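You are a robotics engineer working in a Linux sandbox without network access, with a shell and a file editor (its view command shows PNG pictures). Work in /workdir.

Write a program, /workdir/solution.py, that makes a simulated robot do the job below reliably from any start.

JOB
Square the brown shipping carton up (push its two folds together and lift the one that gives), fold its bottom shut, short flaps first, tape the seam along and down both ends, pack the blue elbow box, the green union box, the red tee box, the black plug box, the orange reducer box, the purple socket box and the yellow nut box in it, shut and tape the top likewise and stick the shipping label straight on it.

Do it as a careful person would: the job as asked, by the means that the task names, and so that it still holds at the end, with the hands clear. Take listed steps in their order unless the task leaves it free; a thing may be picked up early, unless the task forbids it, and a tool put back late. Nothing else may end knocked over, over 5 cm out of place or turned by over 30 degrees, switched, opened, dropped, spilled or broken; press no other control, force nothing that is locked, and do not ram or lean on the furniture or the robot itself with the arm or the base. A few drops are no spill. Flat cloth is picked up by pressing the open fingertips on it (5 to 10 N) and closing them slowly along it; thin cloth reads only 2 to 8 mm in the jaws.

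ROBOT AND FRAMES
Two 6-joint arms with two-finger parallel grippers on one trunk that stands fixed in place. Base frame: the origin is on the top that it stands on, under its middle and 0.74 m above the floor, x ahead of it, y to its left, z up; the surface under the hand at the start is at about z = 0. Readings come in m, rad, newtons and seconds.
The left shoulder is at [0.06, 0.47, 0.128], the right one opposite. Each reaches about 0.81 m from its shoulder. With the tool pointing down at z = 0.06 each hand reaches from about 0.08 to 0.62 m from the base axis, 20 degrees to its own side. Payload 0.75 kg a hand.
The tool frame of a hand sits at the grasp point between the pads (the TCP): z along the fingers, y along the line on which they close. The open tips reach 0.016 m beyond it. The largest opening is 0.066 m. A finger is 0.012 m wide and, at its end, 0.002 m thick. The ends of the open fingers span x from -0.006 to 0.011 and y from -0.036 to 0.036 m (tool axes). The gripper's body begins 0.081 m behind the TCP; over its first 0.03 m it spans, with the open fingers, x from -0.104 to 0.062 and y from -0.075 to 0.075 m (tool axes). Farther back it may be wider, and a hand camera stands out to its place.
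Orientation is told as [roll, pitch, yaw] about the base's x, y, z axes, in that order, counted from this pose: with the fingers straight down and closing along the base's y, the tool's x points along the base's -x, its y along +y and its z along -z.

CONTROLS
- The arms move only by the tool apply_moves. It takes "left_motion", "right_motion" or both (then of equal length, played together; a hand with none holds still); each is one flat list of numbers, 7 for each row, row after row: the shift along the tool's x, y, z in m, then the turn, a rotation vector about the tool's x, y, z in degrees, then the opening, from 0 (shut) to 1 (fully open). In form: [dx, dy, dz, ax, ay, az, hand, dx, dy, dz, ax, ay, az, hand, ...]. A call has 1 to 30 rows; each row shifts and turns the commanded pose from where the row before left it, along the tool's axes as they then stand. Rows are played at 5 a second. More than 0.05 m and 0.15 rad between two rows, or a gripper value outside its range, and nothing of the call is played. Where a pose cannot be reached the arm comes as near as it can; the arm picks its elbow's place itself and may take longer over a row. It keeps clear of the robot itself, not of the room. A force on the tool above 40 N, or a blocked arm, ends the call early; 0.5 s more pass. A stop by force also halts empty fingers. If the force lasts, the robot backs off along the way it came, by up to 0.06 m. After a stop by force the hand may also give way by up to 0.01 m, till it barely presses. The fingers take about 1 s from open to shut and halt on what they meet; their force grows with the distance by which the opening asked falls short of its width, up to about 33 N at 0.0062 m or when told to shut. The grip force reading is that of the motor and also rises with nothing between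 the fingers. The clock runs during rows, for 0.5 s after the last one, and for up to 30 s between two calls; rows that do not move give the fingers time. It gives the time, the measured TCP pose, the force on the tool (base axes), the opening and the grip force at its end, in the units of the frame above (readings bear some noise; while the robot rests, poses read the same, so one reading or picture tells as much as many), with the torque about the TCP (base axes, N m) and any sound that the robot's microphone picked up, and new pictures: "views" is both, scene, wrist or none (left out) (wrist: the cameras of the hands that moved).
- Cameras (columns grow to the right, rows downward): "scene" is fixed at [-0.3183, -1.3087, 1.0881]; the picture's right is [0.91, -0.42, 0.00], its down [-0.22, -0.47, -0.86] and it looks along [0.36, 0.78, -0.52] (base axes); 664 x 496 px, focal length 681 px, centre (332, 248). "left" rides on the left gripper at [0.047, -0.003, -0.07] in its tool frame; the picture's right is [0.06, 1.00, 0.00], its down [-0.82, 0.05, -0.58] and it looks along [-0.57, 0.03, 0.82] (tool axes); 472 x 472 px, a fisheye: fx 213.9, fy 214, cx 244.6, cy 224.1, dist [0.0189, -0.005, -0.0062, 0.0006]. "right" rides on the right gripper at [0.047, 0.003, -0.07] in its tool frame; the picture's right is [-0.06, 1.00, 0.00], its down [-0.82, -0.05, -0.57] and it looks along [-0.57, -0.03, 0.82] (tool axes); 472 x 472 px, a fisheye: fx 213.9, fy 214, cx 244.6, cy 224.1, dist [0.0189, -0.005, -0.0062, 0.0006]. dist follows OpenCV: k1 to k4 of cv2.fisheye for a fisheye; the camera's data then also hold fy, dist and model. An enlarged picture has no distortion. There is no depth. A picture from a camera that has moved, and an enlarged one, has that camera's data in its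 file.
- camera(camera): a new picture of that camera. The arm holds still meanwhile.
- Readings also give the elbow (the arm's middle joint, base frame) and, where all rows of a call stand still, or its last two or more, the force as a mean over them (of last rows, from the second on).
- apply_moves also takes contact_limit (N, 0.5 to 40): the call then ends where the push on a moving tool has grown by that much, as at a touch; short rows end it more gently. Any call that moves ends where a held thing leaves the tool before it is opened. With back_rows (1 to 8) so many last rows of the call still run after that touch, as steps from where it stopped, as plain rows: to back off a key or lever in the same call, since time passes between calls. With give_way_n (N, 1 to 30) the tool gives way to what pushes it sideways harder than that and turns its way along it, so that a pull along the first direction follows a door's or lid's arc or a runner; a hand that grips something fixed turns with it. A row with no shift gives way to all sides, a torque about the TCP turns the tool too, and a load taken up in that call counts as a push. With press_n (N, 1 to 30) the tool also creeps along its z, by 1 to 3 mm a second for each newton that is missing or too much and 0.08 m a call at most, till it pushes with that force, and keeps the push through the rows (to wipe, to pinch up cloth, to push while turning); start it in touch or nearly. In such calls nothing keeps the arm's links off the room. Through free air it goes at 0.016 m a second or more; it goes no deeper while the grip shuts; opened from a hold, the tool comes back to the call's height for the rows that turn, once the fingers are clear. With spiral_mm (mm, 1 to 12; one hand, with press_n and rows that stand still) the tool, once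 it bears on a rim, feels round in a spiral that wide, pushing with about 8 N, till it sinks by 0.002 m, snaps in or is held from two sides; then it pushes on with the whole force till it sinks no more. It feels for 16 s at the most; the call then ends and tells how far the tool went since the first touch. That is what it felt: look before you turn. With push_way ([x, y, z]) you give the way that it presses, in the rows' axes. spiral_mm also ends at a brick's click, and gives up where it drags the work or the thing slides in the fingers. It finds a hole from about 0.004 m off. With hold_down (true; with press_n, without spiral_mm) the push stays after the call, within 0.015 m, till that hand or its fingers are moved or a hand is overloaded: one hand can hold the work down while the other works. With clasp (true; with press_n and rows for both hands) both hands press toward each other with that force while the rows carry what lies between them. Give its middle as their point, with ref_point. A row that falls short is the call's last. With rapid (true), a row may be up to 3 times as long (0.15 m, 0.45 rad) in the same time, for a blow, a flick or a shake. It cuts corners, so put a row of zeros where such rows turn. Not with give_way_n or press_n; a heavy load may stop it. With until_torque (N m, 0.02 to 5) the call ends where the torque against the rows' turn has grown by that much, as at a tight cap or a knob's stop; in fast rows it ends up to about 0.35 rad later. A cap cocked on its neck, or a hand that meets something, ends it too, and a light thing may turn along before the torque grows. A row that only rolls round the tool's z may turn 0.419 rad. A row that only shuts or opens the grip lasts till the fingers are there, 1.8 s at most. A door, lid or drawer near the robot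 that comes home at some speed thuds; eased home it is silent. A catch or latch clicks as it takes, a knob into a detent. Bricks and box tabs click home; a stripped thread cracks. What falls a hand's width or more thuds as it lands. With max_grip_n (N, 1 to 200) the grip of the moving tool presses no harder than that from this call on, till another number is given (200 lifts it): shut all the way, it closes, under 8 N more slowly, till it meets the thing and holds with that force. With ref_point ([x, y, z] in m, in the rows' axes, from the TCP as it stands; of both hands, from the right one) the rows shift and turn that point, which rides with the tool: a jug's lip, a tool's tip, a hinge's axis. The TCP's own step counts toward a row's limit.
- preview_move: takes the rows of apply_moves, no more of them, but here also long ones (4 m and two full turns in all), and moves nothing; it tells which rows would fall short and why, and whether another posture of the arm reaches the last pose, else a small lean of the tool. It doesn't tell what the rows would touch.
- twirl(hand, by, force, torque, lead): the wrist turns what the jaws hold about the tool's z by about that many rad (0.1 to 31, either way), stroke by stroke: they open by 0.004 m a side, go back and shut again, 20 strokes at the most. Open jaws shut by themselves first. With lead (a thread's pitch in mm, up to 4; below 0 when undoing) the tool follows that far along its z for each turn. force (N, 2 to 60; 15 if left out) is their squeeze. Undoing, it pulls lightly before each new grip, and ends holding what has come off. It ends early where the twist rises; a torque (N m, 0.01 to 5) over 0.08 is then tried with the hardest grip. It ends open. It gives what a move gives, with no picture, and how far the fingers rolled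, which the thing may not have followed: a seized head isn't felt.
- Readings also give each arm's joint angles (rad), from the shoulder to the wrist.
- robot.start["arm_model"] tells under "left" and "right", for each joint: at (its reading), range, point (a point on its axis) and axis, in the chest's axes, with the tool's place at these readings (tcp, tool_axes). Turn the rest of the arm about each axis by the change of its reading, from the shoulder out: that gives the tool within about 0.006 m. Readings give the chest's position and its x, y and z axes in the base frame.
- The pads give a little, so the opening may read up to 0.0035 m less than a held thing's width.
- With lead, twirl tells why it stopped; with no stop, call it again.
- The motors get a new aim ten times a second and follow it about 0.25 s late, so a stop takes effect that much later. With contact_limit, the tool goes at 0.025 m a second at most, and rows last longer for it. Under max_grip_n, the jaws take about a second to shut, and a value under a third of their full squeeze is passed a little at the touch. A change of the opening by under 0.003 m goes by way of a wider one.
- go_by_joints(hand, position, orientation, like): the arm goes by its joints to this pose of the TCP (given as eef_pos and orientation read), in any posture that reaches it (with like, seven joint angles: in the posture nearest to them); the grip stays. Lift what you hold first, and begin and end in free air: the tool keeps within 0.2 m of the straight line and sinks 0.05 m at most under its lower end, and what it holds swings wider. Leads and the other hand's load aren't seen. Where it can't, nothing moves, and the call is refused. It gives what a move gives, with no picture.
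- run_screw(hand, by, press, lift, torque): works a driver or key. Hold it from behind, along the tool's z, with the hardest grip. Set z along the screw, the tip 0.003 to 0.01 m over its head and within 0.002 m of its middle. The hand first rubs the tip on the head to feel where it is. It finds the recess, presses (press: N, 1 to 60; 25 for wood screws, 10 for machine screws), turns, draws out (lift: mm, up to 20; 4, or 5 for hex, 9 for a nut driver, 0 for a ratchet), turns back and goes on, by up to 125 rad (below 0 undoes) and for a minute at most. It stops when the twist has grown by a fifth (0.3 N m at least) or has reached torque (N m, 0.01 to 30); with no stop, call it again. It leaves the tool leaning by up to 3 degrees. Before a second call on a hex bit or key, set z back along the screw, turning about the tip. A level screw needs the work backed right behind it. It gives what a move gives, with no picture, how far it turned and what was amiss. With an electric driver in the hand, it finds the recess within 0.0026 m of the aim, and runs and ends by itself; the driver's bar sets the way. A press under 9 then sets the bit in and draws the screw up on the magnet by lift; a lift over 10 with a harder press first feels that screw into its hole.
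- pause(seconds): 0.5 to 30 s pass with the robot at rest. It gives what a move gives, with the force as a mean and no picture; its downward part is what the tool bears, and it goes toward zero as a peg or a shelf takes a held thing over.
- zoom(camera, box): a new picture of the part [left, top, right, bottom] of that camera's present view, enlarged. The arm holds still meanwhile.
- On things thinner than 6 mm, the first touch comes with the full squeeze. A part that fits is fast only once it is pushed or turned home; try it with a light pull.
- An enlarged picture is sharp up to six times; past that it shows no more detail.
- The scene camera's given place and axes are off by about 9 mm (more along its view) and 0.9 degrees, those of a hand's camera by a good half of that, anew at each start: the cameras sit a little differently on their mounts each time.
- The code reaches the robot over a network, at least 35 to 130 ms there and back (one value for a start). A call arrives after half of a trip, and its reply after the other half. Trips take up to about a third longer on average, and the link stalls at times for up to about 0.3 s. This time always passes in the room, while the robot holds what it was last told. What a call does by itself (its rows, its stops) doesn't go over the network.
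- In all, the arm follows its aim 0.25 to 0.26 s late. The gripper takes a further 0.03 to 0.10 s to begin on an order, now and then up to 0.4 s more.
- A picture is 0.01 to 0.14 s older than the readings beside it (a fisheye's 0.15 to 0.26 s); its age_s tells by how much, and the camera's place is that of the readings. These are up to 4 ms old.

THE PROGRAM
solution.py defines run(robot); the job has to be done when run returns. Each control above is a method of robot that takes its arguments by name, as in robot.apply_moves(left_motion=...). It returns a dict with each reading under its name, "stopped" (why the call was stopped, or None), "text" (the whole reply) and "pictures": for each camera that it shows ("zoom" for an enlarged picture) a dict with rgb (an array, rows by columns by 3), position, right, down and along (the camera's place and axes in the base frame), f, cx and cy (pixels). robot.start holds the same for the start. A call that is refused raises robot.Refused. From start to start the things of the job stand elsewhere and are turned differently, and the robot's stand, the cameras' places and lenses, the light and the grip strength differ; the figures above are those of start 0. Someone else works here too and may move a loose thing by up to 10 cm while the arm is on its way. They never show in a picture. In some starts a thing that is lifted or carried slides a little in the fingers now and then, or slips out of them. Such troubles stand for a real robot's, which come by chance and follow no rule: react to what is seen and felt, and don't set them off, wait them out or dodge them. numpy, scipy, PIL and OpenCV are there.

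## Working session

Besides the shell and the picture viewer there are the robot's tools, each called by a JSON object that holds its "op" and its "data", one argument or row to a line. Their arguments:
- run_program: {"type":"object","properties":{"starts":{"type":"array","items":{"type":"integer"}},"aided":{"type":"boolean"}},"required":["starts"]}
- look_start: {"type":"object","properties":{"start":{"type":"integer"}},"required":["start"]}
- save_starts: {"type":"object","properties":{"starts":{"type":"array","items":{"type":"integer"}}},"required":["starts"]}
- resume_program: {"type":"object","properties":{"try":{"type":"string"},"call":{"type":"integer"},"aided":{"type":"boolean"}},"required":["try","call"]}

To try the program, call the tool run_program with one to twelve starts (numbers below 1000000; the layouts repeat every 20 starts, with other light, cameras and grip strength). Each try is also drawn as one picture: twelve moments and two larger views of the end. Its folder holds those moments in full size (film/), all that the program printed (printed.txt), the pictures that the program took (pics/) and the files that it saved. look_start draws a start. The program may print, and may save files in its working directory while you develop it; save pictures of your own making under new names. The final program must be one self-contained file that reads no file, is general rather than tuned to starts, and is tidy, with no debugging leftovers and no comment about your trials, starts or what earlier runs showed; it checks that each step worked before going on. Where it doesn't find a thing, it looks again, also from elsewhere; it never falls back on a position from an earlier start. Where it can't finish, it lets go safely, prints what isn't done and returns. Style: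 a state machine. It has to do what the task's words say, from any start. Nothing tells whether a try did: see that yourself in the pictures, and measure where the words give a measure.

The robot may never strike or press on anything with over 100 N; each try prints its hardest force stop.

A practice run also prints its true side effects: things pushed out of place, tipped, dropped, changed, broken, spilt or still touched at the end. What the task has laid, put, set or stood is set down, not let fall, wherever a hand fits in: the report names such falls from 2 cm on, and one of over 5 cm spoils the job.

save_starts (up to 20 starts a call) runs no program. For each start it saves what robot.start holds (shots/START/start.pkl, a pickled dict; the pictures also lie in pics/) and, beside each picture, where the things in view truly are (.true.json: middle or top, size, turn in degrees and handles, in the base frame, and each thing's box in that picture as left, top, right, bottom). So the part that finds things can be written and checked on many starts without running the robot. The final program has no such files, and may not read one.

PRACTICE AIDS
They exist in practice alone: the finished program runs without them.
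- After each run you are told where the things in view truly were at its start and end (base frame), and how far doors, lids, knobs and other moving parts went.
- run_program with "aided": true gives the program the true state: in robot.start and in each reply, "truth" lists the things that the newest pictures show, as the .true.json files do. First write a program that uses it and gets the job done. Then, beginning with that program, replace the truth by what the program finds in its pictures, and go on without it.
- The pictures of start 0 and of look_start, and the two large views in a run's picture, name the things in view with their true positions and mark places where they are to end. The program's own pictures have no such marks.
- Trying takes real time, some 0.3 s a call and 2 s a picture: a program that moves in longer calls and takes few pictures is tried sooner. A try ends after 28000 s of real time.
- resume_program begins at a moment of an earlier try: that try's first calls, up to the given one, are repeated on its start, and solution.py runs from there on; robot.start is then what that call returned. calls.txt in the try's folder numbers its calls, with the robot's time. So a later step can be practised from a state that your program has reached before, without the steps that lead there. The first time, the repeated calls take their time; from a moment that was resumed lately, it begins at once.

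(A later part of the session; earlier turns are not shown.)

```bash
cd /workdir && cat src/m_tape.py
```

```text
# ---------------------------------------------------------------- taping

GUN_GRIP, GUN_OPENING, HANDLE = np.array([-0.053, -0.017, 0]), 0.046, 0.024
GUN_IN_HAND = turn(1, 25 * DEG) @ FINGERS_DOWN @ HALF_ROLL
GUN_HELD = as_state(-GUN_IN_HAND.T @ GUN_GRIP, GUN_IN_HAND.T)
GUN_UPRIGHT = np.column_stack([-Z, X, -Y])
GUN_CORNERS = np.vstack([solid.corners + place for solid, place in zip(MODELS["gun"].solids, MODELS["gun"].places)])
GUN_WAYS = [(abs(turned) / 60 + abs(swivel) / 400, turned, swivel, toward) for turned in (0, 4, -4, 8, -8, 13, -13, 18, -18)
            for swivel, toward in ((0, -90), (0, 90), (-60, -30), (-80, 0), (65, 20))]


def gun_rising(p, G, swivel, toward):
    """Poses of the gun from lying flat to hanging free. Lifted flat it would twist in the pads,
    so it is swivelled to suit the wrist and tipped over while the bench still bears it."""
    swivelled = turn(2, swivel * DEG) @ G
    axis = cross(Z, heading(azimuth_of(swivelled[:, 0]) + toward))
    axes = [turn(2, share * swivel * DEG) @ G for share in (0, 0.33, 0.66, 1)]
    axes += [rot(axis * angle * DEG) @ swivelled for angle in (16, 32, 48, 64)]
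    poses = [(p * FLAT + (0.002 - (GUN_CORNERS @ R.T)[:, 2].min()) * Z, R) for R in axes]
    return poses + [(poses[-1][0] + 0.06 * Z, axes[-1])]


class Taping(Folding):
    def gun_grip(self, hand, turned, swivel, toward):
        """Take the lying gun by its handle; the closing fingers may turn it a little."""
        p, G = self.belief.pose("gun")
        point, G = p + G @ GUN_GRIP, turn(2, turned * DEG) @ G
        R = G @ GUN_IN_HAND
        return {"hover": [Pose(point - 0.1 * R[:, 2], R, GUN_OPENING)],
                "down": [Pose(point - back * R[:, 2], R, GUN_OPENING) for back in (0.04, 0)],
                "lift": [Pose(p + G @ GUN_GRIP, G @ GUN_IN_HAND, 0.0)
                         for p, G in gun_rising(point - G @ GUN_GRIP, G, swivel, toward)]}

    def pick_gun(self):
        arms, belief = self.arms, self.belief
        self.inspect("gun", ["right"])
        options = self.options(self.gun_grip, {"right": GUN_WAYS})["right"]
        with belief.supposing():
            belief["gun"][:], belief.holder["gun"] = GUN_HELD, "right"
            choices = arms.rate("right", options, Room(arms, "right", other=False), least=0.006)
        script = self.prepare("gun", self.gun_grip, {"right": [(-choice.score, *choice.option[2]) for choice in choices[:4]]})
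        if "gun" not in self.dropped and (self.gun_home is None or norm(belief.pose("gun")[0] - self.gun_left_at) > 0.025):
            self.gun_home = belief.pose("gun")
        script.run("down", step=0.015, slack=0.009)
        arms.grip(right=0.0)
        if not HANDLE - 0.006 < arms.width("right") < HANDLE + 0.005:
            arms.grip(right=GUN_OPENING)
            belief.loosen("gun", JUST_FOUND)
            raise Trouble("the gun's handle was missed")
        arms.hold("gun", "right", np.zeros(6))
        belief.set("gun", GUN_HELD, [0.003, 0.0005, 0.002, 0.004, 0.01, 0.01])
        script.run("lift", step=0.012)

    def doubt_gun(self, angle):
        """The gun can pivot between the pads."""
        state = self.belief["gun"]
        self.belief.loosen("gun", [0.002, 0, 0.002])
        self.belief.stretch("gun", np.r_[cross(Y, state[:3]), 0, 0, 1] * angle * DEG)

    def gun_return(self, hand, turned, swivel, toward):
        """The way back down. A gun that has pivoted is set on its nose, and the bench turns it straight."""
        p, G = self.gun_home[0], turn(2, turned * DEG) @ self.gun_home[1]
        if toward is None:
            nose = ROLLER - GUN_WIDTH / 2 * Z
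            down = [Pose(p + G @ (nose + turn(1, droop * DEG) @ (GUN_GRIP - nose)) + 0.002 * Z, G @ GUN_IN_HAND, 0.0)
                    for droop in (75, 60, 45, 30, 15, 0)]
            hover = down[0]._replace(p=down[0].p + 0.05 * Z)
        else:
            hover, *down = [self.holding("gun", *pose) for pose in gun_rising(p, G, swivel, toward)[::-1]]
        opened = down[-1]._replace(opening=GUN_OPENING)
        return {"hover": [hover], "down": down[:1] * (8 - len(down)) + down, "open": [opened] * 2,
                "leave": [opened._replace(p=opened.p - 0.1 * opened.R[:, 2])]}

    def put_gun_back(self):
        belief = self.belief
        self.doubt_gun(6)
        ways = GUN_WAYS + [(1 + abs(turned) / 60, turned, 0, None) for turned in (0, 8, -8, 18, -18)]
        script = self.prepare("gun", self.gun_return, {"right": ways})
        script.run("down", step=0.012)
        belief.let_go("gun", JUST_FOUND)
        belief.set("gun", as_state(self.gun_home[0], turn(2, script.variants["right"][0] * DEG) @ self.gun_home[1]), JUST_FOUND)
        script.run("open", "leave", step=0.02)
        if not self.glance("gun", ["right"]).confirms("gun"):
            self.inspect("gun", ["right"])
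        self.gun_left_at = belief.pose("gun")[0]
        self.dropped.discard("gun")

    def gun_stroke(self, twist):
        """The roller runs up the far end, along the seam and down the near end. It hops the edges, on which it would
        catch. Against the ends the gun gives in the fingers, so there the hand is twisted further to press it on."""
        site = self.site("left")

        def at(s, z, tilt=0, twist=0, w=0.0):
            G = site.R @ turn(1, -tilt * DEG) @ GUN_UPRIGHT
            pose = self.holding("gun", site.top(s, w, ROLLER_RADIUS + 0.001 + z) - G @ ROLLER, G)
            return pose._replace(R=rot(site.R[:, 1] * twist * DEG) @ pose.R)

        def on_seam(s, tilt=0):
            return at(s, -0.01, tilt, w=-0.006)

        return {"hover": [at(0.17, 0.06)], "hold": [], "lower": [at(0.15, 0, 4), at(0.141, -0.052, 8)],
                "touch": [at(0.12, -0.052, 8)], "stick": [at(0.12, -0.052, 8, twist)],
                "climb": [at(0.12, -0.048, 8, twist + 3), at(0.12, -0.011, 8, twist + 3), at(0.114, 0.014, 3)],
                "edge": [at(0.096, 0.015), on_seam(0.093), on_seam(0.075)], "aside": [],
                "along": [on_seam(-0.08)], "anchor": [], "over": [on_seam(-0.105, 12), on_seam(-0.12, 18)],
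                "tilt": [at(-0.132, -0.008, 26), at(-0.146, -0.008, 36)],
                "meet": [at(-0.14, -0.011, 52), at(-0.122, -0.014, 52)],
                "down": [at(-0.122, -0.014, 52, -twist - 4), at(-0.122, -0.046, 52, -twist - 4)],
                "off": [at(-0.134, -0.03, 52, -twist / 2)],
                "tear": [at(-0.15, 0.04, 25), at(-0.11, 0.08, 6)], "leave": [at(-0.06, 0.09)]}

    def steadying(self, flip, azimuth, aside, pitch):
        """The left hand first holds the flaps shut, and then the carton down."""
        site = self.site("left")
        first = np.clip(self.folds()[0].min(), 42, 90)

        def across(fold, lift=0.0):
            inward, up = swung(fold, 0.055, 0.003)
            return tip_pose(site.by_long(HALF, up + lift + 0.005, 0), site.axes(azimuth, 60, 180 * flip),
                            min(FULL_OPENING, 2 * (HALF - inward) - 0.003))

        def beside(z, out=0.0):
            return tip_pose(site.top(0.02, 0.058 + out, z), site.axes(aside, pitch, 180 * flip), 0.0)

        return {"hover": [across(first, 0.05)],
                "hold": [across(first, 0.01), across(first), across((first + 90) / 2), across(90), across(90, -0.012)],
                "aside": [across(90, 0.02), across(90, 0.06), beside(0.06, 0.025)],
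                "anchor": [beside(0.02), beside(-0.013)], "leave": [beside(0.06, 0.025)]}

    def stroking(self, hand, *variant):
        return self.gun_stroke(*variant) if hand == "right" else self.steadying(*variant)

    STROKES = {"right": [(0, 14)],
               "left": [(abs(azimuth) / 150 + abs(aside + 50) / 150 + (pitch - 45) / 150, flip, azimuth, aside, pitch)
                        for flip in (0, 1) for azimuth in (0, -12) for aside in (-50, -65, -35) for pitch in (45, 57)]}

    def tape(self):
        """One strip. The sound of the unwinding tape tells that it has taken."""
        arms = self.arms
        self.doubt_gun(8)
        script = self.prepare("carton", self.stroking, self.STROKES, UPPER_FLAPS)
        if "gun" in self.eyes.unsure:
            raise Trouble("the gun does not sit in the fingers as it should")
        self.expect_flaps(90, 90, 89, doubt=1, shift=0.006)
        script.run("hold", step=0.01, slack=0.02)
        script.run("lower", step=0.02, slack=0.015)
        arms.heard = ""
        script.run("touch", step=0.008)
        for twist in range(6, 27, 4):
            script.stages["right"] = self.gun_stroke(twist)
            script.run("stick")
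            if "rip" in arms.heard:
                break
        else:
            script.run("touch", "lower", "hover", step=0.016)
            raise Trouble("the tape did not take on the far end")
        script.run("climb", "edge", step=0.008)
        self.eyes.sealed = True
        script.run("aside", step=0.02)
        script.run("along", "anchor", "over", "tilt", step=0.008)
        for more in (0, 5, 10):
            script.stages["right"] = self.gun_stroke(twist + more)
            arms.heard = ""
            script.run("meet", "down", "off", step=0.008)
            if "rip" in arms.heard:
                break
        script.run("tear", "leave", step=0.016)

    def tape_cover(self, views):
        """The shares of the seam, and of a tail down either end, on which the pictures show tape."""
        site, covers = self.site("left"), []
        lines = [(Z, [site.top(s, 0) for s in np.linspace(-0.1, 0.1, 21)])]
        lines += [(end * site.R[:, 0], [site.top(end * (END + CARD / 2), 0, -z) for z in np.linspace(0.012, 0.038, 7)])
                  for end in (1, -1)]
        for normal, line in lines:
            points = np.array(line)[:, None] + np.array([-0.04, -0.011, 0.011, 0.04])[:, None] * site.R[:, 1]
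            taped = np.zeros(len(line), bool)
            for view in views:
                pixels = view.pixels(points)
                rgb = view.sample(pixels)
                seen = (view.shows(pixels) & (unit(view.p - points) @ normal > 0.25) & (robot_likeness(rgb) < 0.5)).all(axis=1)
                tint = np.log(rgb[..., 0] + 0.02) - np.log(rgb[..., 2] + 0.02)
                taped |= seen & (np.abs(tint[:, [1, 2]] - tint[:, [0, 3]]).min(axis=1) > 0.17)
            covers.append(taped.mean())
        return covers

    def tape_holds(self):
        """Look at the carton from both ends: does tape run all along the seam and down the ends?"""
        options = {}
        for h in HANDS:
            site = self.site(h)
            options[h] = [(abs(aside) / 120 + abs(pitch - 45) / 80 + abs(distance - 0.22) * 4,
                           [vantage(site.top(-END, 0), azimuth_of(site.R[:, 0]) + aside, pitch, distance)])
                          for aside in (0, 20, -20, 40, -40) for pitch in (45, 35, 55) for distance in (0.22, 0.17)]
        self.go(self.arms.choose(options, other=False))
        views = [self.eyes.look(h) for h in HANDS] + [self.eyes.close_up(self.belief.pose("carton")[0], 0.24)]
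        if not self.eyes.study(views).confirms("carton"):
            self.eyes.sealed = False
            raise Trouble("the carton is not as expected")
        return min(self.tape_cover(views)) > 0.84
```

```bash
cd /workdir && cat src/a_geometry.py src/b_arm.py src/f_arms.py
```

```text
"""Set up, tape, pack, close and label a shipping carton with two arms.

The job is a state machine (class Job). It rests on three layers:
  Belief and Eyes  keep one Gaussian estimate of the things, the cameras' mounts and the
                   arms' reading errors, and refine it by fitting model edges to pictures;
  Arms             moves the true fingertips, and plans joint paths round all that is known;
  the skills       each do one piece of handwork and are checked by looking afterwards.
Lengths are in metres; angles in the skills are in degrees, elsewhere in radians.
"""
import collections
import contextlib
import itertools

import cv2
import numpy as np

cv2.setNumThreads(1)

DEG = np.pi / 180
X, Y, Z = np.eye(3)
FLAT = np.array([1.0, 1.0, 0.0])
HANDS = ("left", "right")
SIDE = {"left": 1, "right": -1}
OTHER = {"left": "right", "right": "left"}


class Trouble(Exception):
    """A step could not be done as planned; then names the state to go on from, if it is another one."""

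    def __init__(self, text, then=None):
        super().__init__(text)
        self.then = then


class Slipped(Trouble):
    """A thing has left the fingers."""

    def __init__(self, name):
        super().__init__(f"the {name} slipped out of the fingers")
        self.name = name


class NoPath(Trouble):
    """The planner found no way between two postures."""


# ---------------------------------------------------------------- geometry

def norm(v):
    return float(np.linalg.norm(v))


def unit(v):
    v = np.asarray(v, float)
    return v / (np.linalg.norm(v, axis=-1, keepdims=True) + 1e-12)


def wrap(angle, period=2 * np.pi):
    return (angle + period / 2) % period - period / 2


def rot(vector):
    return cv2.Rodrigues(np.asarray(vector, float))[0]


def rotvec(R):
    return cv2.Rodrigues(np.ascontiguousarray(R))[0].ravel()


def turn(axis, angle):
    """Rotation about base axis 0, 1 or 2; an array of angles gives an array of matrices."""
    c, s = np.cos(angle), np.sin(angle)
    i, j = (axis + 1) % 3, (axis + 2) % 3
    R = np.zeros(np.shape(angle) + (3, 3))
    R[..., axis, axis] = 1
    R[..., i, i] = R[..., j, j] = c
    R[..., j, i], R[..., i, j] = s, -s
    return R


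def cross(a, b):
    return np.array([a[1] * b[2] - a[2] * b[1], a[2] * b[0] - a[0] * b[2], a[0] * b[1] - a[1] * b[0]])


def frame(z, y):
    """Tool axes with the fingers along z, closing as nearly as possible along y."""
    z = unit(z)
    y = unit(y - z * (y @ z))
    return np.column_stack([cross(y, z), y, z])


def heading(azimuth, pitch=0.0):
    """Unit vector of an azimuth and a downward pitch, both in degrees."""
    a, p = azimuth * DEG, pitch * DEG
    return np.array([np.cos(a) * np.cos(p), np.sin(a) * np.cos(p), -np.sin(p)])


def azimuth_of(v):
    return np.arctan2(v[1], v[0]) / DEG


def ramp(value, zero, one):
    return np.clip((value - zero) / (one - zero), 0, 1)


# ---------------------------------------------------------------- arm model

ELBOW_AT = np.array([0.0596, 0.0, 0.3])
UPPER_ARM, FOREARM, HAND_LENGTH = norm(ELBOW_AT), 0.3, 0.1997
ELBOW_BEND = np.arctan2(ELBOW_AT[0], ELBOW_AT[2])
JOINT_AXES = (2, 1, 1, 2, 1, 2)
JOINT_LOW = np.array([-3.054, -1.815, 0.035, -3.054, -1.832, -3.054])
JOINT_HIGH = np.array([3.054, 1.2217, 3.106, 3.054, 2.199, 3.054])
SHOULDER = {h: np.array([0.06, 0.47 * SIDE[h], 0.128]) for h in HANDS}
FINGERS_DOWN = np.diag([-1.0, 1.0, -1.0])
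HALF_ROLL = np.diag([-1.0, -1.0, 1.0])
TIP = 0.016
FULL_OPENING = 0.066


def links(hand, q):
    """Elbow, wrist, TCP and the frame after each joint, for one posture or an array of them."""
    q = np.asarray(q, float)
    frames = [turn(2, q[..., 0])]
    for j in range(1, 6):
        frames.append(frames[-1] @ turn(JOINT_AXES[j], q[..., j]))
    elbow = SHOULDER[hand] + frames[1] @ ELBOW_AT
    wrist = elbow + FOREARM * frames[2][..., 2]
    return elbow, wrist, wrist + HAND_LENGTH * frames[5][..., 2], frames


def forward(hand, q):
    _, _, tcp, frames = links(hand, q)
    return tcp, frames[5]


def postures(hand, p, R):
    """The two postures (wrist bent either way) that give a TCP pose; none if out of reach."""
    w = p - HAND_LENGTH * R[:, 2] - SHOULDER[hand]
    out, dist = np.hypot(w[0], w[1]), norm(w)
    if not 0.08 < dist < UPPER_ARM + FOREARM:
        return []
    bend = np.arccos((dist ** 2 - UPPER_ARM ** 2 - FOREARM ** 2) / (2 * UPPER_ARM * FOREARM))
    swing = np.arctan2(w[1], w[0])
    lift = (np.arctan2(out, w[2]) - ELBOW_BEND
            - np.arctan2(FOREARM * np.sin(bend), UPPER_ARM + FOREARM * np.cos(bend)))
    arm = [swing, lift, bend + ELBOW_BEND]
    M = (turn(2, swing) @ turn(1, lift + arm[2])).T @ R
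    a, b, c = np.arctan2(M[1, 2], M[0, 2]), np.arccos(min(1, max(-1, M[2, 2]))), np.arctan2(M[2, 1], -M[2, 0])
    return [np.array(arm + [a, b, c]), np.array(arm + [wrap(a + np.pi), -b, wrap(c + np.pi)])]


def inverse(hand, p, R, near):
    return min(postures(hand, p, R), key=lambda q: np.abs(q - near).sum(), default=None)


def joint_margin(q):
    return np.minimum(q - JOINT_LOW, JOINT_HIGH - q).min(axis=-1)


def gravity_torques(hand, q, load=0.0):
    elbow, wrist, tcp, frames = links(hand, q)
    R, shoulder = frames[5], SHOULDER[hand]
    masses = [(0.8, (shoulder + elbow) / 2, 1), (0.7, (elbow + wrist) / 2, 2),
              (0.9, wrist + R @ [-0.01, 0, 0.08], 5), (load, tcp + R @ [0.07, 0, -0.03], 5)]
    torques = np.zeros(6)
    for j, pivot in enumerate((shoulder, shoulder, elbow, wrist, wrist, wrist)):
        moment = sum(mass * (centre - pivot) for mass, centre, last in masses if last >= j)
        axis = frames[j][:, JOINT_AXES[j]]
        torques[j] = 9.81 * (moment[0] * axis[1] - moment[1] * axis[0])
    return torques


def joint_lag(torques, way):
    """How far the joints come to rest from their aim, by load and last direction of travel."""
    t = torques
    rising = np.array([-4, -4.3 + t[1], -6.5 + 0.83 * t[2], -5, -5.5 + 6 * t[4], -4.5])
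    falling = np.array([4, 11.1 + 4.7 * t[1], 1.2 + 3.8 * t[2], 5, 5.8 + 6 * t[4], 4.2])
    return (rising * (1 + way) + falling * (1 - way)) / 2000


FINGER_BALLS = np.array([[0.004, 0.002, 0.010, 0.006], [0.004, 0.007, -0.008, 0.011],
                         [0.004, 0.015, -0.032, 0.018], [0.004, 0.021, -0.06, 0.023]])
BODY_BALLS = np.array([[0, 0.055, -0.1, 0.021], [0, -0.055, -0.1, 0.021], [0, 0.02, -0.104, 0.025],
                       [0, -0.02, -0.104, 0.025], [0.044, 0, -0.088, 0.019], [-0.045, 0, -0.11, 0.027],
                       [-0.079, 0, -0.108, 0.026], [0, 0, -0.148, 0.037]])
UPPER_BALLS, ARM_BALLS, FINGERS, LOAD = 3, 10, slice(10, 18), slice(26, None)


def arm_balls(hand, q, opening, carried=()):
    """Balls (x, y, z, radius) that cover an arm, its hand and what it holds, for an array of postures."""
    elbow, wrist, tcp, frames = links(hand, np.atleast_2d(q))
    own = np.vstack([FINGER_BALLS, FINGER_BALLS * [1, -1, 1, 1], BODY_BALLS, *carried])
    apart = np.outer(np.r_[[0.5] * 4, [-0.5] * 4, np.zeros(len(own) - 8)], Y)
    local = own[:, :3] + np.reshape(opening, (-1, 1, 1)) * apart
    centres = [SHOULDER[hand] + t * frames[1][..., 2] for t in (0.09, 0.16, 0.23)]
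    centres += [elbow + frames[1] @ [-0.04, side, 0] for side in (-0.022, 0.022)]
    centres += [elbow + t * (wrist - elbow) for t in np.linspace(0.12, 1, 5)]
    centres = np.concatenate([np.stack(centres, axis=1), tcp[:, None] + local @ frames[5].transpose(0, 2, 1)], axis=1)
    radii = np.r_[0.03, 0.028, 0.028, 0.04, 0.04, 0.04, 0.033, 0.033, 0.036, 0.04, own[:, 3]]
    return np.concatenate([centres, np.broadcast_to(radii[:, None], centres.shape[:2] + (1,))], axis=2)


def ball_gaps(a, b):
    """Least gap between two sets of balls, per posture."""
    gaps = np.linalg.norm(a[:, :, None, :3] - b[:, None, :, :3], axis=3) - a[:, :, None, 3] - b[:, None, :, 3]
    return gaps.min(axis=(1, 2))


def read_pose(reply, hand):
    roll, pitch, yaw = reply[hand + "_orientation"]
    R = turn(2, yaw) @ turn(1, pitch) @ turn(0, roll) @ FINGERS_DOWN
    return np.array(reply[hand + "_eef_pos"], float), R


def read_joints(reply, hand):
    q = np.array(reply[hand + "_joint angles"], float)[[0, 1, 3, 4, 5, 6]]
    if hand == "left":
        q[[0, 3, 5]] *= -1
    return q


# ---------------------------------------------------------------- moving the arms

Pose = collections.namedtuple("Pose", "p R opening", defaults=(None, None, None))
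TIP_AT = np.array([0.003, 0, TIP])
GUN_FLATNESS = 0.48  # carried flatter than this, the gun twists out of true by its own weight


def tip_pose(point, R, opening=None):
    """The pose that brings the middle of the fingertips to a point."""
    return Pose(point - R @ TIP_AT, R, opening)


def between(a, b, t):
    return Pose(a.p + t * (b.p - a.p), a.R @ rot(t * rotvec(a.R.T @ b.R)), b.opening)


def steps_between(a, b, step, angle):
    return max(1, int(np.ceil(max(norm(b.p - a.p) / step, norm(rotvec(a.R.T @ b.R)) / angle) - 1e-6)))


def joint_leg(a, b, step):
    """Postures from a to b; where the wrist straightens, it alone moves, since its roll is not defined there."""
    corners = [a, b]
    if a[4] * b[4] < 0:
        straight, bend = a + (b - a) * a[4] / (a[4] - b[4]), np.eye(6)[4] * np.sign(a[4])
        corners = [a, straight + min(0.2, abs(a[4])) * bend, straight - min(0.2, abs(b[4])) * bend, b]
    parts = [np.linspace(u, v, int(np.abs((v - u) * [2, 2, 1.7, 0.9, 1, 0.7]).max() / step) + 2)[1:]
             for u, v in zip(corners, corners[1:])]
    return np.vstack(parts)


class Room:
    """What one arm has to keep clear of."""

    def __init__(self, arms, hand, ignore=(), touch=(), other=True):
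        """Things, or (thing, part) pairs, can be ignored; those to touch concern all but the fingers and their load."""
        belief, self.hand = arms.belief, hand
        self.opening = max(arms.opening[hand], arms.width(hand))
        self.carried, self.base = arms.carried(hand), belief.base(hand)
        solids, self.touched = ARM_BASE[hand] + ARM_BASE[OTHER[hand]] + POLE + arms.keep_out, []
        for name in belief.things():
            if name not in belief.holder and name not in ignore:
                own = [solid for i, solid in enumerate(belief.solids([name])) if (name, i) not in ignore]
                self.touched += range(len(solids), len(solids) + len(own)) if name in touch else []
                solids = solids + own
        self.halves = np.array([solid.half for solid, _, _ in solids])
        self.axes = np.hstack([R for _, R, _ in solids])
        self.origins = np.concatenate([p @ R for _, R, p in solids])
        self.walls, self.has_gun = arms.walls, belief.held_by(hand) == "gun"
        self.other = arms.balls(OTHER[hand])[None] if other else None

    def balls(self, q, opening=None):
        balls = arm_balls(self.hand, q, self.opening if opening is None else opening, self.carried)
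        balls[..., :3] = balls[..., :3] @ self.base[0].T + self.base[1]
        return balls

    def gaps(self, q, opening=None, on_bench=False):
        """The least free space round the arm in each of an array of true postures."""
        balls = self.balls(q, opening)
        centres, radii = balls[..., :3], balls[..., 3]
        outside = np.abs(centres @ self.axes - self.origins).reshape(*radii.shape, -1, 3) - self.halves
        gaps = np.linalg.norm(np.maximum(outside, 0), axis=3) + np.minimum(outside.max(axis=3), 0) - radii[..., None]
        gaps[:, :UPPER_BALLS, :len(ARM_BASE[self.hand])] = 1
        gaps[:, :, :2 * len(ARM_BASE[self.hand]) + len(POLE)] -= 0.008
        gaps[:, FINGERS, self.touched] = gaps[:, LOAD, self.touched] = 1
        above = centres[..., 2] - radii
        if on_bench:
            above[:, FINGERS] = above[:, LOAD] = 1
        least = [gaps.min(axis=(1, 2)), above.min(axis=1),
                 ((self.walls - centres[..., :2]).min(axis=2) - radii).min(axis=1),
                 ball_gaps(balls[:, :ARM_BALLS - 2], balls[:, ARM_BALLS:])]
        if self.has_gun and not on_bench:
            flatness = np.abs(unit(centres[:, -1] - centres[:, -2])[:, 2])
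            least.append(0.022 + 0.15 * (GUN_FLATNESS - flatness))
        if self.other is not None:
            least.append(ball_gaps(balls, self.other))
        return np.min(least, axis=0)

    def route(self, start, goal, rng):
        """Corners of a clear path in joint space (a two-sided random tree, then shortened), or None."""
        end_gaps = self.gaps(np.array([start, goal]))

        def clear(a, b):
            q = joint_leg(a, b, 0.07)
            needed = np.minimum.reduce([np.full(len(q), 0.022)] + [
                gap - 0.002 + 0.03 * np.abs(q - end).max(axis=1) for end, gap in zip((start, goal), end_gaps)])
            return all((self.gaps(q[k::3]) >= needed[k::3]).all() for k in range(min(3, len(q))))

        def branch(tree, k):
            return (branch(tree, tree[k][1]) if k else []) + [tree[k][0]]

        def nearest(tree, q):
            return int(np.argmin([np.abs(node - q).sum() for node, _ in tree]))

        if clear(start, goal):
            return [start, goal]
        trees = [[(start, 0)], [(goal, 0)]]
        for k in range(700):
            tree, far = trees[k % 2], trees[1 - k % 2]
            aim = start + (goal - start) * rng.random() + rng.normal(size=6) * [0.5, 0.4, 0.4, 0.7, 0.7, 0.9] * (0.6 + k / 250)
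            parent = nearest(tree, aim)
            stride = aim - tree[parent][0]
            q = tree[parent][0] + stride * min(1, rng.choice([0.25, 0.6, 1.5]) / np.abs(stride).max())
            if joint_margin(q) < 0.08 or q[2] < 0.35 or abs(q[4]) < 0.2 or not clear(tree[parent][0], q):
                continue
            tree.append((q, parent))
            joint = nearest(far, q)
            if clear(q, far[joint][0]):
                path = branch(tree, len(tree) - 1) + branch(far, joint)[::-1]
                return self.shorten(path[::-1] if k % 2 else path, clear)
        return None

    @staticmethod
    def shorten(path, clear):
        short, i = [path[0]], 0
        while i < len(path) - 1:
            i = next(j for j in range(len(path) - 1, i, -1) if j == i + 1 or clear(path[i], path[j]))
            short.append(path[i])
        for _ in range(2):
            for i in range(1, len(short) - 1):
                q = (2 * short[i] + short[i - 1] + short[i + 1]) / 4
                if abs(q[4]) > 0.2 and clear(short[i - 1], q) and clear(q, short[i + 1]):
                    short[i] = q
        return short


Choice = collections.namedtuple("Choice", "score start postures openings option")


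class Arms:
    """Moves the true hands: the reading errors and the joints' lag are allowed for."""

    def __init__(self, robot, belief):
        self.robot, self.belief, self.reply = robot, belief, robot.start
        self.rng = np.random.default_rng(0)
        self.walls, self.keep_out = np.array([0.665, 0.585]), []
        self.opening = {h: min(FULL_OPENING, self.reply[h + "_width"]) for h in HANDS}
        self.command, self.aim, self.way, self.adrift = {}, {}, {}, set()
        self.heard, self.held_width = "", {}
        self.take(self.reply)
        for h in HANDS:
            self.start_from_reading(h)

    def take(self, reply):
        self.reply = {k: v for k, v in reply.items() if k != "pictures"}
        self.heard += reply.get("text") or ""
        for h in HANDS:
            joints = read_joints(reply, h)
            exact = inverse(h, *read_pose(reply, h), joints)
            self.belief.note_posture(h, joints if exact is None or np.abs(exact - joints).max() > 0.02 else exact)
            self.belief.set(h + " fingers", [max(0, reply[h + "_width"])], [0.0003])

    def settle(self, hand, picture):
        """A hand camera's picture tells where the arm has come to rest."""
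        R = frame(picture["along"], np.array(picture["down"], float)) @ CAMERA_AXES[hand].T
        q = inverse(hand, np.array(picture["position"]) - R @ CAMERA_AT[hand], R, self.belief.read[hand])
        if q is not None and np.abs(q - self.belief.read[hand]).max() < 0.2:
            self.belief.note_posture(hand, q)

    def start_from_reading(self, hand):
        self.command[hand] = read_pose(self.reply, hand)
        self.aim[hand], self.way[hand] = self.belief.read[hand].copy(), np.zeros(6)
        self.adrift.add(hand)

    def width(self, hand):
        return self.reply[hand + "_width"]

    def posture(self, hand):
        """The true posture that an arm aims at."""
        return self.aim[hand] + self.belief.joint_error(hand, self.aim[hand])

    def pose_of(self, hand, q):
        p, R = forward(hand, q)
        base_R, base_p = self.belief.base(hand)
        return Pose(base_R @ p + base_p, base_R @ R, self.opening[hand])

    def pose(self, hand):
        return self.pose_of(hand, self.posture(hand))

    def held_back(self, hand):
        """Where the TCP is less where it aims: a few millimetres in free air, more against something."""
        return forward(hand, self.belief.read[hand])[0] - forward(hand, self.aim[hand])[0]

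    def postures_for(self, hand, pose):
        base_R, base_p = self.belief.base(hand)
        return postures(hand, (pose.p - base_p) @ base_R, base_R.T @ pose.R)

    def solve(self, hand, pose, near):
        q = min(self.postures_for(hand, pose), key=lambda q: np.abs(q - near).sum(), default=None)
        return None if q is None or np.abs(q - near).max() > 1.6 else q

    def carried(self, hand):
        """Balls round what a hand holds, in its tool frame."""
        balls = []
        for name, holder in self.belief.holder.items():
            if holder == hand and name in CARRIED_BALLS:
                state, own = self.belief[name], CARRIED_BALLS[name]
                balls.append(np.column_stack([state[:3] + own[:, :3] @ attitude(state).T, own[:, 3]]))
        return balls

    def balls(self, hand):
        balls = arm_balls(hand, self.belief.true_joints(hand), self.width(hand), self.carried(hand))[0]
        base_R, base_p = self.belief.base(hand)
        balls[:, :3] = balls[:, :3] @ base_R.T + base_p
        return balls

    def limit_margin(self, hand, q):
        """Room to the joints' limits and to a stretched elbow, for true postures."""
        q = np.atleast_2d(q) - self.belief[hand][OFFSET]
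        return min(joint_margin(q).min(), q[:, 2].min() - 0.3)

    def rate(self, hand, options, room, least=0.001):
        """All usable ways to play one of the options (cost, poses, ...), the best first."""
        choices, here = [], self.posture(hand)
        for option in options:
            cost, poses = option[:2]
            openings = np.array([pose.opening or 0.0 for pose in poses])
            if self.belief.held_by(hand):
                openings = np.maximum(openings, self.width(hand))
            for start in self.postures_for(hand, poses[0]):
                path = [start]
                for pose in poses[1:]:
                    path.append(self.solve(hand, pose, path[-1]))
                    if path[-1] is None:
                        break
                else:
                    path = np.array(path)
                    margin = min(self.limit_margin(hand, path), np.abs(path[:, 4]).min() - 0.06)
                    gap = room.gaps(path, openings, on_bench=True).min() if margin > 0.03 else -1
                    if gap > least:
                        score = min(margin / 0.2, gap / 0.02, 1) - cost - 0.01 * np.abs(start - here).sum()
                        choices.append(Choice(score, start, path, openings, option))
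        return sorted(choices, key=lambda choice: -choice.score)

    def choose(self, options, ignore=(), touch=(), other=True):
        """The best choice for each hand that has options; two hands' poses are paired off and must stay apart."""
        rooms = {h: Room(self, h, ignore, touch, other=other and len(options) == 1) for h in options}
        choices = {h: self.rate(h, options[h], rooms[h])[:10] for h in options}
        for h in options:
            if not choices[h]:
                raise Trouble(f"the {h} arm has no way to do this")
        if len(options) == 1:
            return {h: choices[h][0] for h in options}
        pairs, solid = [], slice(LOAD.start if "label" in self.belief.holder else None)
        for pair in itertools.product(*(choices[h] for h in HANDS)):
            gap = ball_gaps(*(rooms[h].balls(c.postures, c.openings)[:, solid] for h, c in zip(HANDS, pair))).min()
            if gap > 0:
                scores = [c.score for c in pair]
                pairs.append((min(scores) + 0.3 * max(scores) + 0.6 * min(1, gap / 0.015), pair))
        if not pairs:
            raise Trouble("the arms have no way to do this together")
        return dict(zip(HANDS, max(pairs, key=lambda scored: scored[0])[1]))

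    def play(self, plans, **options):
        """Run rows of (true posture, opening) for one or both hands. Tells whether they ran to their end."""
        count = max(len(plan) for plan in plans.values())
        rows, ways = [], {h: self.way[h] for h in plans}
        last = {h: (Pose(*self.command[h]), self.aim[h]) for h in plans}
        for k in range(count):
            row = {}
            for h, plan in plans.items():
                q, opening = plan[min(k, len(plan) - 1)]
                aim = q - self.belief.joint_error(h, q - self.belief[h][OFFSET])
                ways[h] = np.clip(ways[h] + (aim - last[h][1]) / 0.002, -1, 1)
                lag = joint_lag(gravity_torques(h, aim, self.belief.load[h]), ways[h])
                row[h] = Pose(*forward(h, aim - lag), opening), aim, ways[h]
            parts = max(steps_between(last[h][0], row[h][0], 0.047, 0.145) for h in plans)
            rows += [{h: (between(last[h][0], row[h][0], i / parts), *row[h][1:]) for h in plans}
                     for i in range(1, parts + 1)]
            last = row
        for first in range(0, len(rows), 30):
            motions = {h + "_motion": [] for h in plans}
            for row in rows[first:first + 30]:
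                for h, (pose, self.aim[h], self.way[h]) in row.items():
                    p, R = self.command[h]
                    numbers = np.r_[(pose.p - p) @ R, rotvec(R.T @ pose.R) / DEG, np.clip(pose.opening / FULL_OPENING, 0, 1)]
                    motions[h + "_motion"] += np.round(numbers, 7).tolist()
                    self.command[h], self.opening[h] = pose[:2], pose.opening
            self.take(self.robot.apply_moves(views="none", **motions, **options))
            astray = [h for h in plans if norm(self.held_back(h)) > 0.06
                      or np.abs(self.belief.read[h] - self.aim[h]).max() > 0.6]
            if self.reply["stopped"] or astray:
                for h in plans:
                    self.start_from_reading(h)
                self.check_loads()
                return False
        self.check_loads()
        return True

    def hold(self, name, hand, spread):
        self.belief.take_up(name, hand, spread)
        self.held_width[hand] = self.width(hand)

    def check_loads(self):
        for h in HANDS:
            name = self.belief.held_by(h)
            if name and self.width(h) < self.held_width[h] - 0.012:
                raise Slipped(name)

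    def follow(self, step=0.02, must=True, **paths):
        """Move on straight lines through true poses; both hands' lists are played stage by stage together."""
        now = {h: self.pose(h) for h in paths}
        near = {h: self.posture(h) for h in paths}
        plans = {h: [] for h in paths}
        for stage in itertools.zip_longest(*paths.values(), fillvalue=Pose()):
            goals = {h: Pose(*(old if new is None else new for old, new in zip(now[h], pose)))
                     for h, pose in zip(paths, stage)}
            count = max(steps_between(now[h], goals[h], step, 0.04 + 3.5 * step) for h in paths)
            for h in paths:
                for i in range(1, count + 1):
                    pose = between(now[h], goals[h], i / count)
                    near[h] = self.solve(h, pose, near[h])
                    if near[h] is None or joint_margin(near[h] - self.belief[h][OFFSET]) < 0.012:
                        raise Trouble(f"the {h} arm cannot follow the path")
                    plans[h].append((near[h], pose.opening))
            now = goals
        done = self.play(plans)
        if must and not done:
            raise Trouble("a move was stopped: " + str(self.reply["stopped"]))
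        return done

    def grip(self, **openings):
        self.play({h: [(self.posture(h), opening)] * 2 for h, opening in openings.items()})

    def pause(self, seconds):
        self.take(self.robot.pause(seconds=seconds))

    def regain(self, hand):
        """After a stop the robot's own aim is not known exactly; this sets it anew."""
        q = self.aim[hand]
        p, R = forward(hand, q - joint_lag(gravity_torques(hand, q, self.belief.load[hand]), np.zeros(6)))
        state = as_state(p, R @ FINGERS_DOWN)
        like = np.insert(q * ([-1, 1, 1, -1, 1, -1] if hand == "left" else 1), 2, 0)
        try:
            self.take(self.robot.go_by_joints(hand=hand, position=p.tolist(), orientation=state[[4, 5, 3]].tolist(),
                                              like=like.tolist()))
        except self.robot.Refused:
            return
        self.command[hand] = p, R
        self.adrift.discard(hand)
        if self.reply["stopped"]:
            self.start_from_reading(hand)

    def rows_along(self, hand, path, pace):
        dense = np.vstack([path[:1]] + [joint_leg(a, b, 0.02) for a, b in zip(path, path[1:])])
        elbow, _, tcp, frames = links(hand, dense)
        turned = np.linalg.norm(np.diff(frames[5], axis=0), axis=(1, 2)) / np.sqrt(2)
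        effort = np.max([np.linalg.norm(np.diff(tcp, axis=0), axis=1) / 0.04, turned / 0.135,
                         np.abs(np.diff(dense, axis=0)).max(axis=1) / 0.19], axis=0) / pace
        clock = np.r_[0, np.cumsum(effort)]
        count = int(clock[-1]) + 2
        speed = np.minimum(1, np.minimum(np.arange(count), np.arange(count)[::-1]) * 0.6 + 0.5)
        times = np.cumsum(speed) / speed.sum() * clock[-1]
        return np.column_stack([np.interp(times, clock, column) for column in dense.T])

    def travel(self, pace=1.0, ignore=(), **goals):
        """Bring one or both arms to true postures by planned paths that touch nothing."""
        for attempt in range(3):
            for h in goals:
                if h in self.adrift and Room(self, h, ignore).gaps(self.posture(h))[0] > 0.012:
                    self.regain(h)
            if all(self.run_plan(plan) for plan in self.plan(goals, pace, ignore)):
                short = [h for h in goals if norm(self.held_back(h)) > 0.012 + 0.03 * self.belief.load[h]]
                if not short:
                    return
                for h in short:
                    self.start_from_reading(h)
        raise Trouble("an arm did not arrive")

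    def run_plan(self, plan):
        """Play rows of postures. Arms that meet something go back a little the way they came."""
        plan = {h: np.vstack([self.posture(h), rows]) for h, rows in plan.items()}
        done = self.play({h: [(q, self.opening[h]) for q in rows[1:]] for h, rows in plan.items()})
        stopped = self.reply["stopped"]
        if stopped:
            reached = {h: np.abs(rows - self.posture(h)).sum(axis=1).argmin() for h, rows in plan.items()}
            self.play({h: [(q, self.opening[h]) for q in plan[h][:max(k, 1)][::-1][:4]] for h, k in reached.items()})
            if "upper arm" in stopped:
                self.walls[1] -= 0.01
            raise Trouble("an arm met something on its way")
        return done

    def plan(self, goals, pace, ignore):
        """Rows for the arms in turn, or for both at once where they stay well apart."""
        for order in itertools.permutations(goals):
            plans, rooms = {}, {}
            for h in order:
                rooms[h] = Room(self, h, ignore)
                if plans:
                    rooms[h].other = rooms[OTHER[h]].balls(goals[OTHER[h]])
                path = rooms[h].route(self.posture(h), goals[h], self.rng)
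                if path is None:
                    break
                plans[h] = self.rows_along(h, np.array(path), pace)
            else:
                if len(plans) == 2:
                    k = np.arange(max(len(rows) for rows in plans.values()))
                    gaps = ball_gaps(*(rooms[h].balls(plans[h][np.minimum(k, len(plans[h]) - 1)]) for h in HANDS))
                    if gaps.min() >= min(0.04, gaps[0], gaps[-1]):
                        return [plans]
                return [{h: plans[h]} for h in order]
        raise NoPath("no clear path")
```

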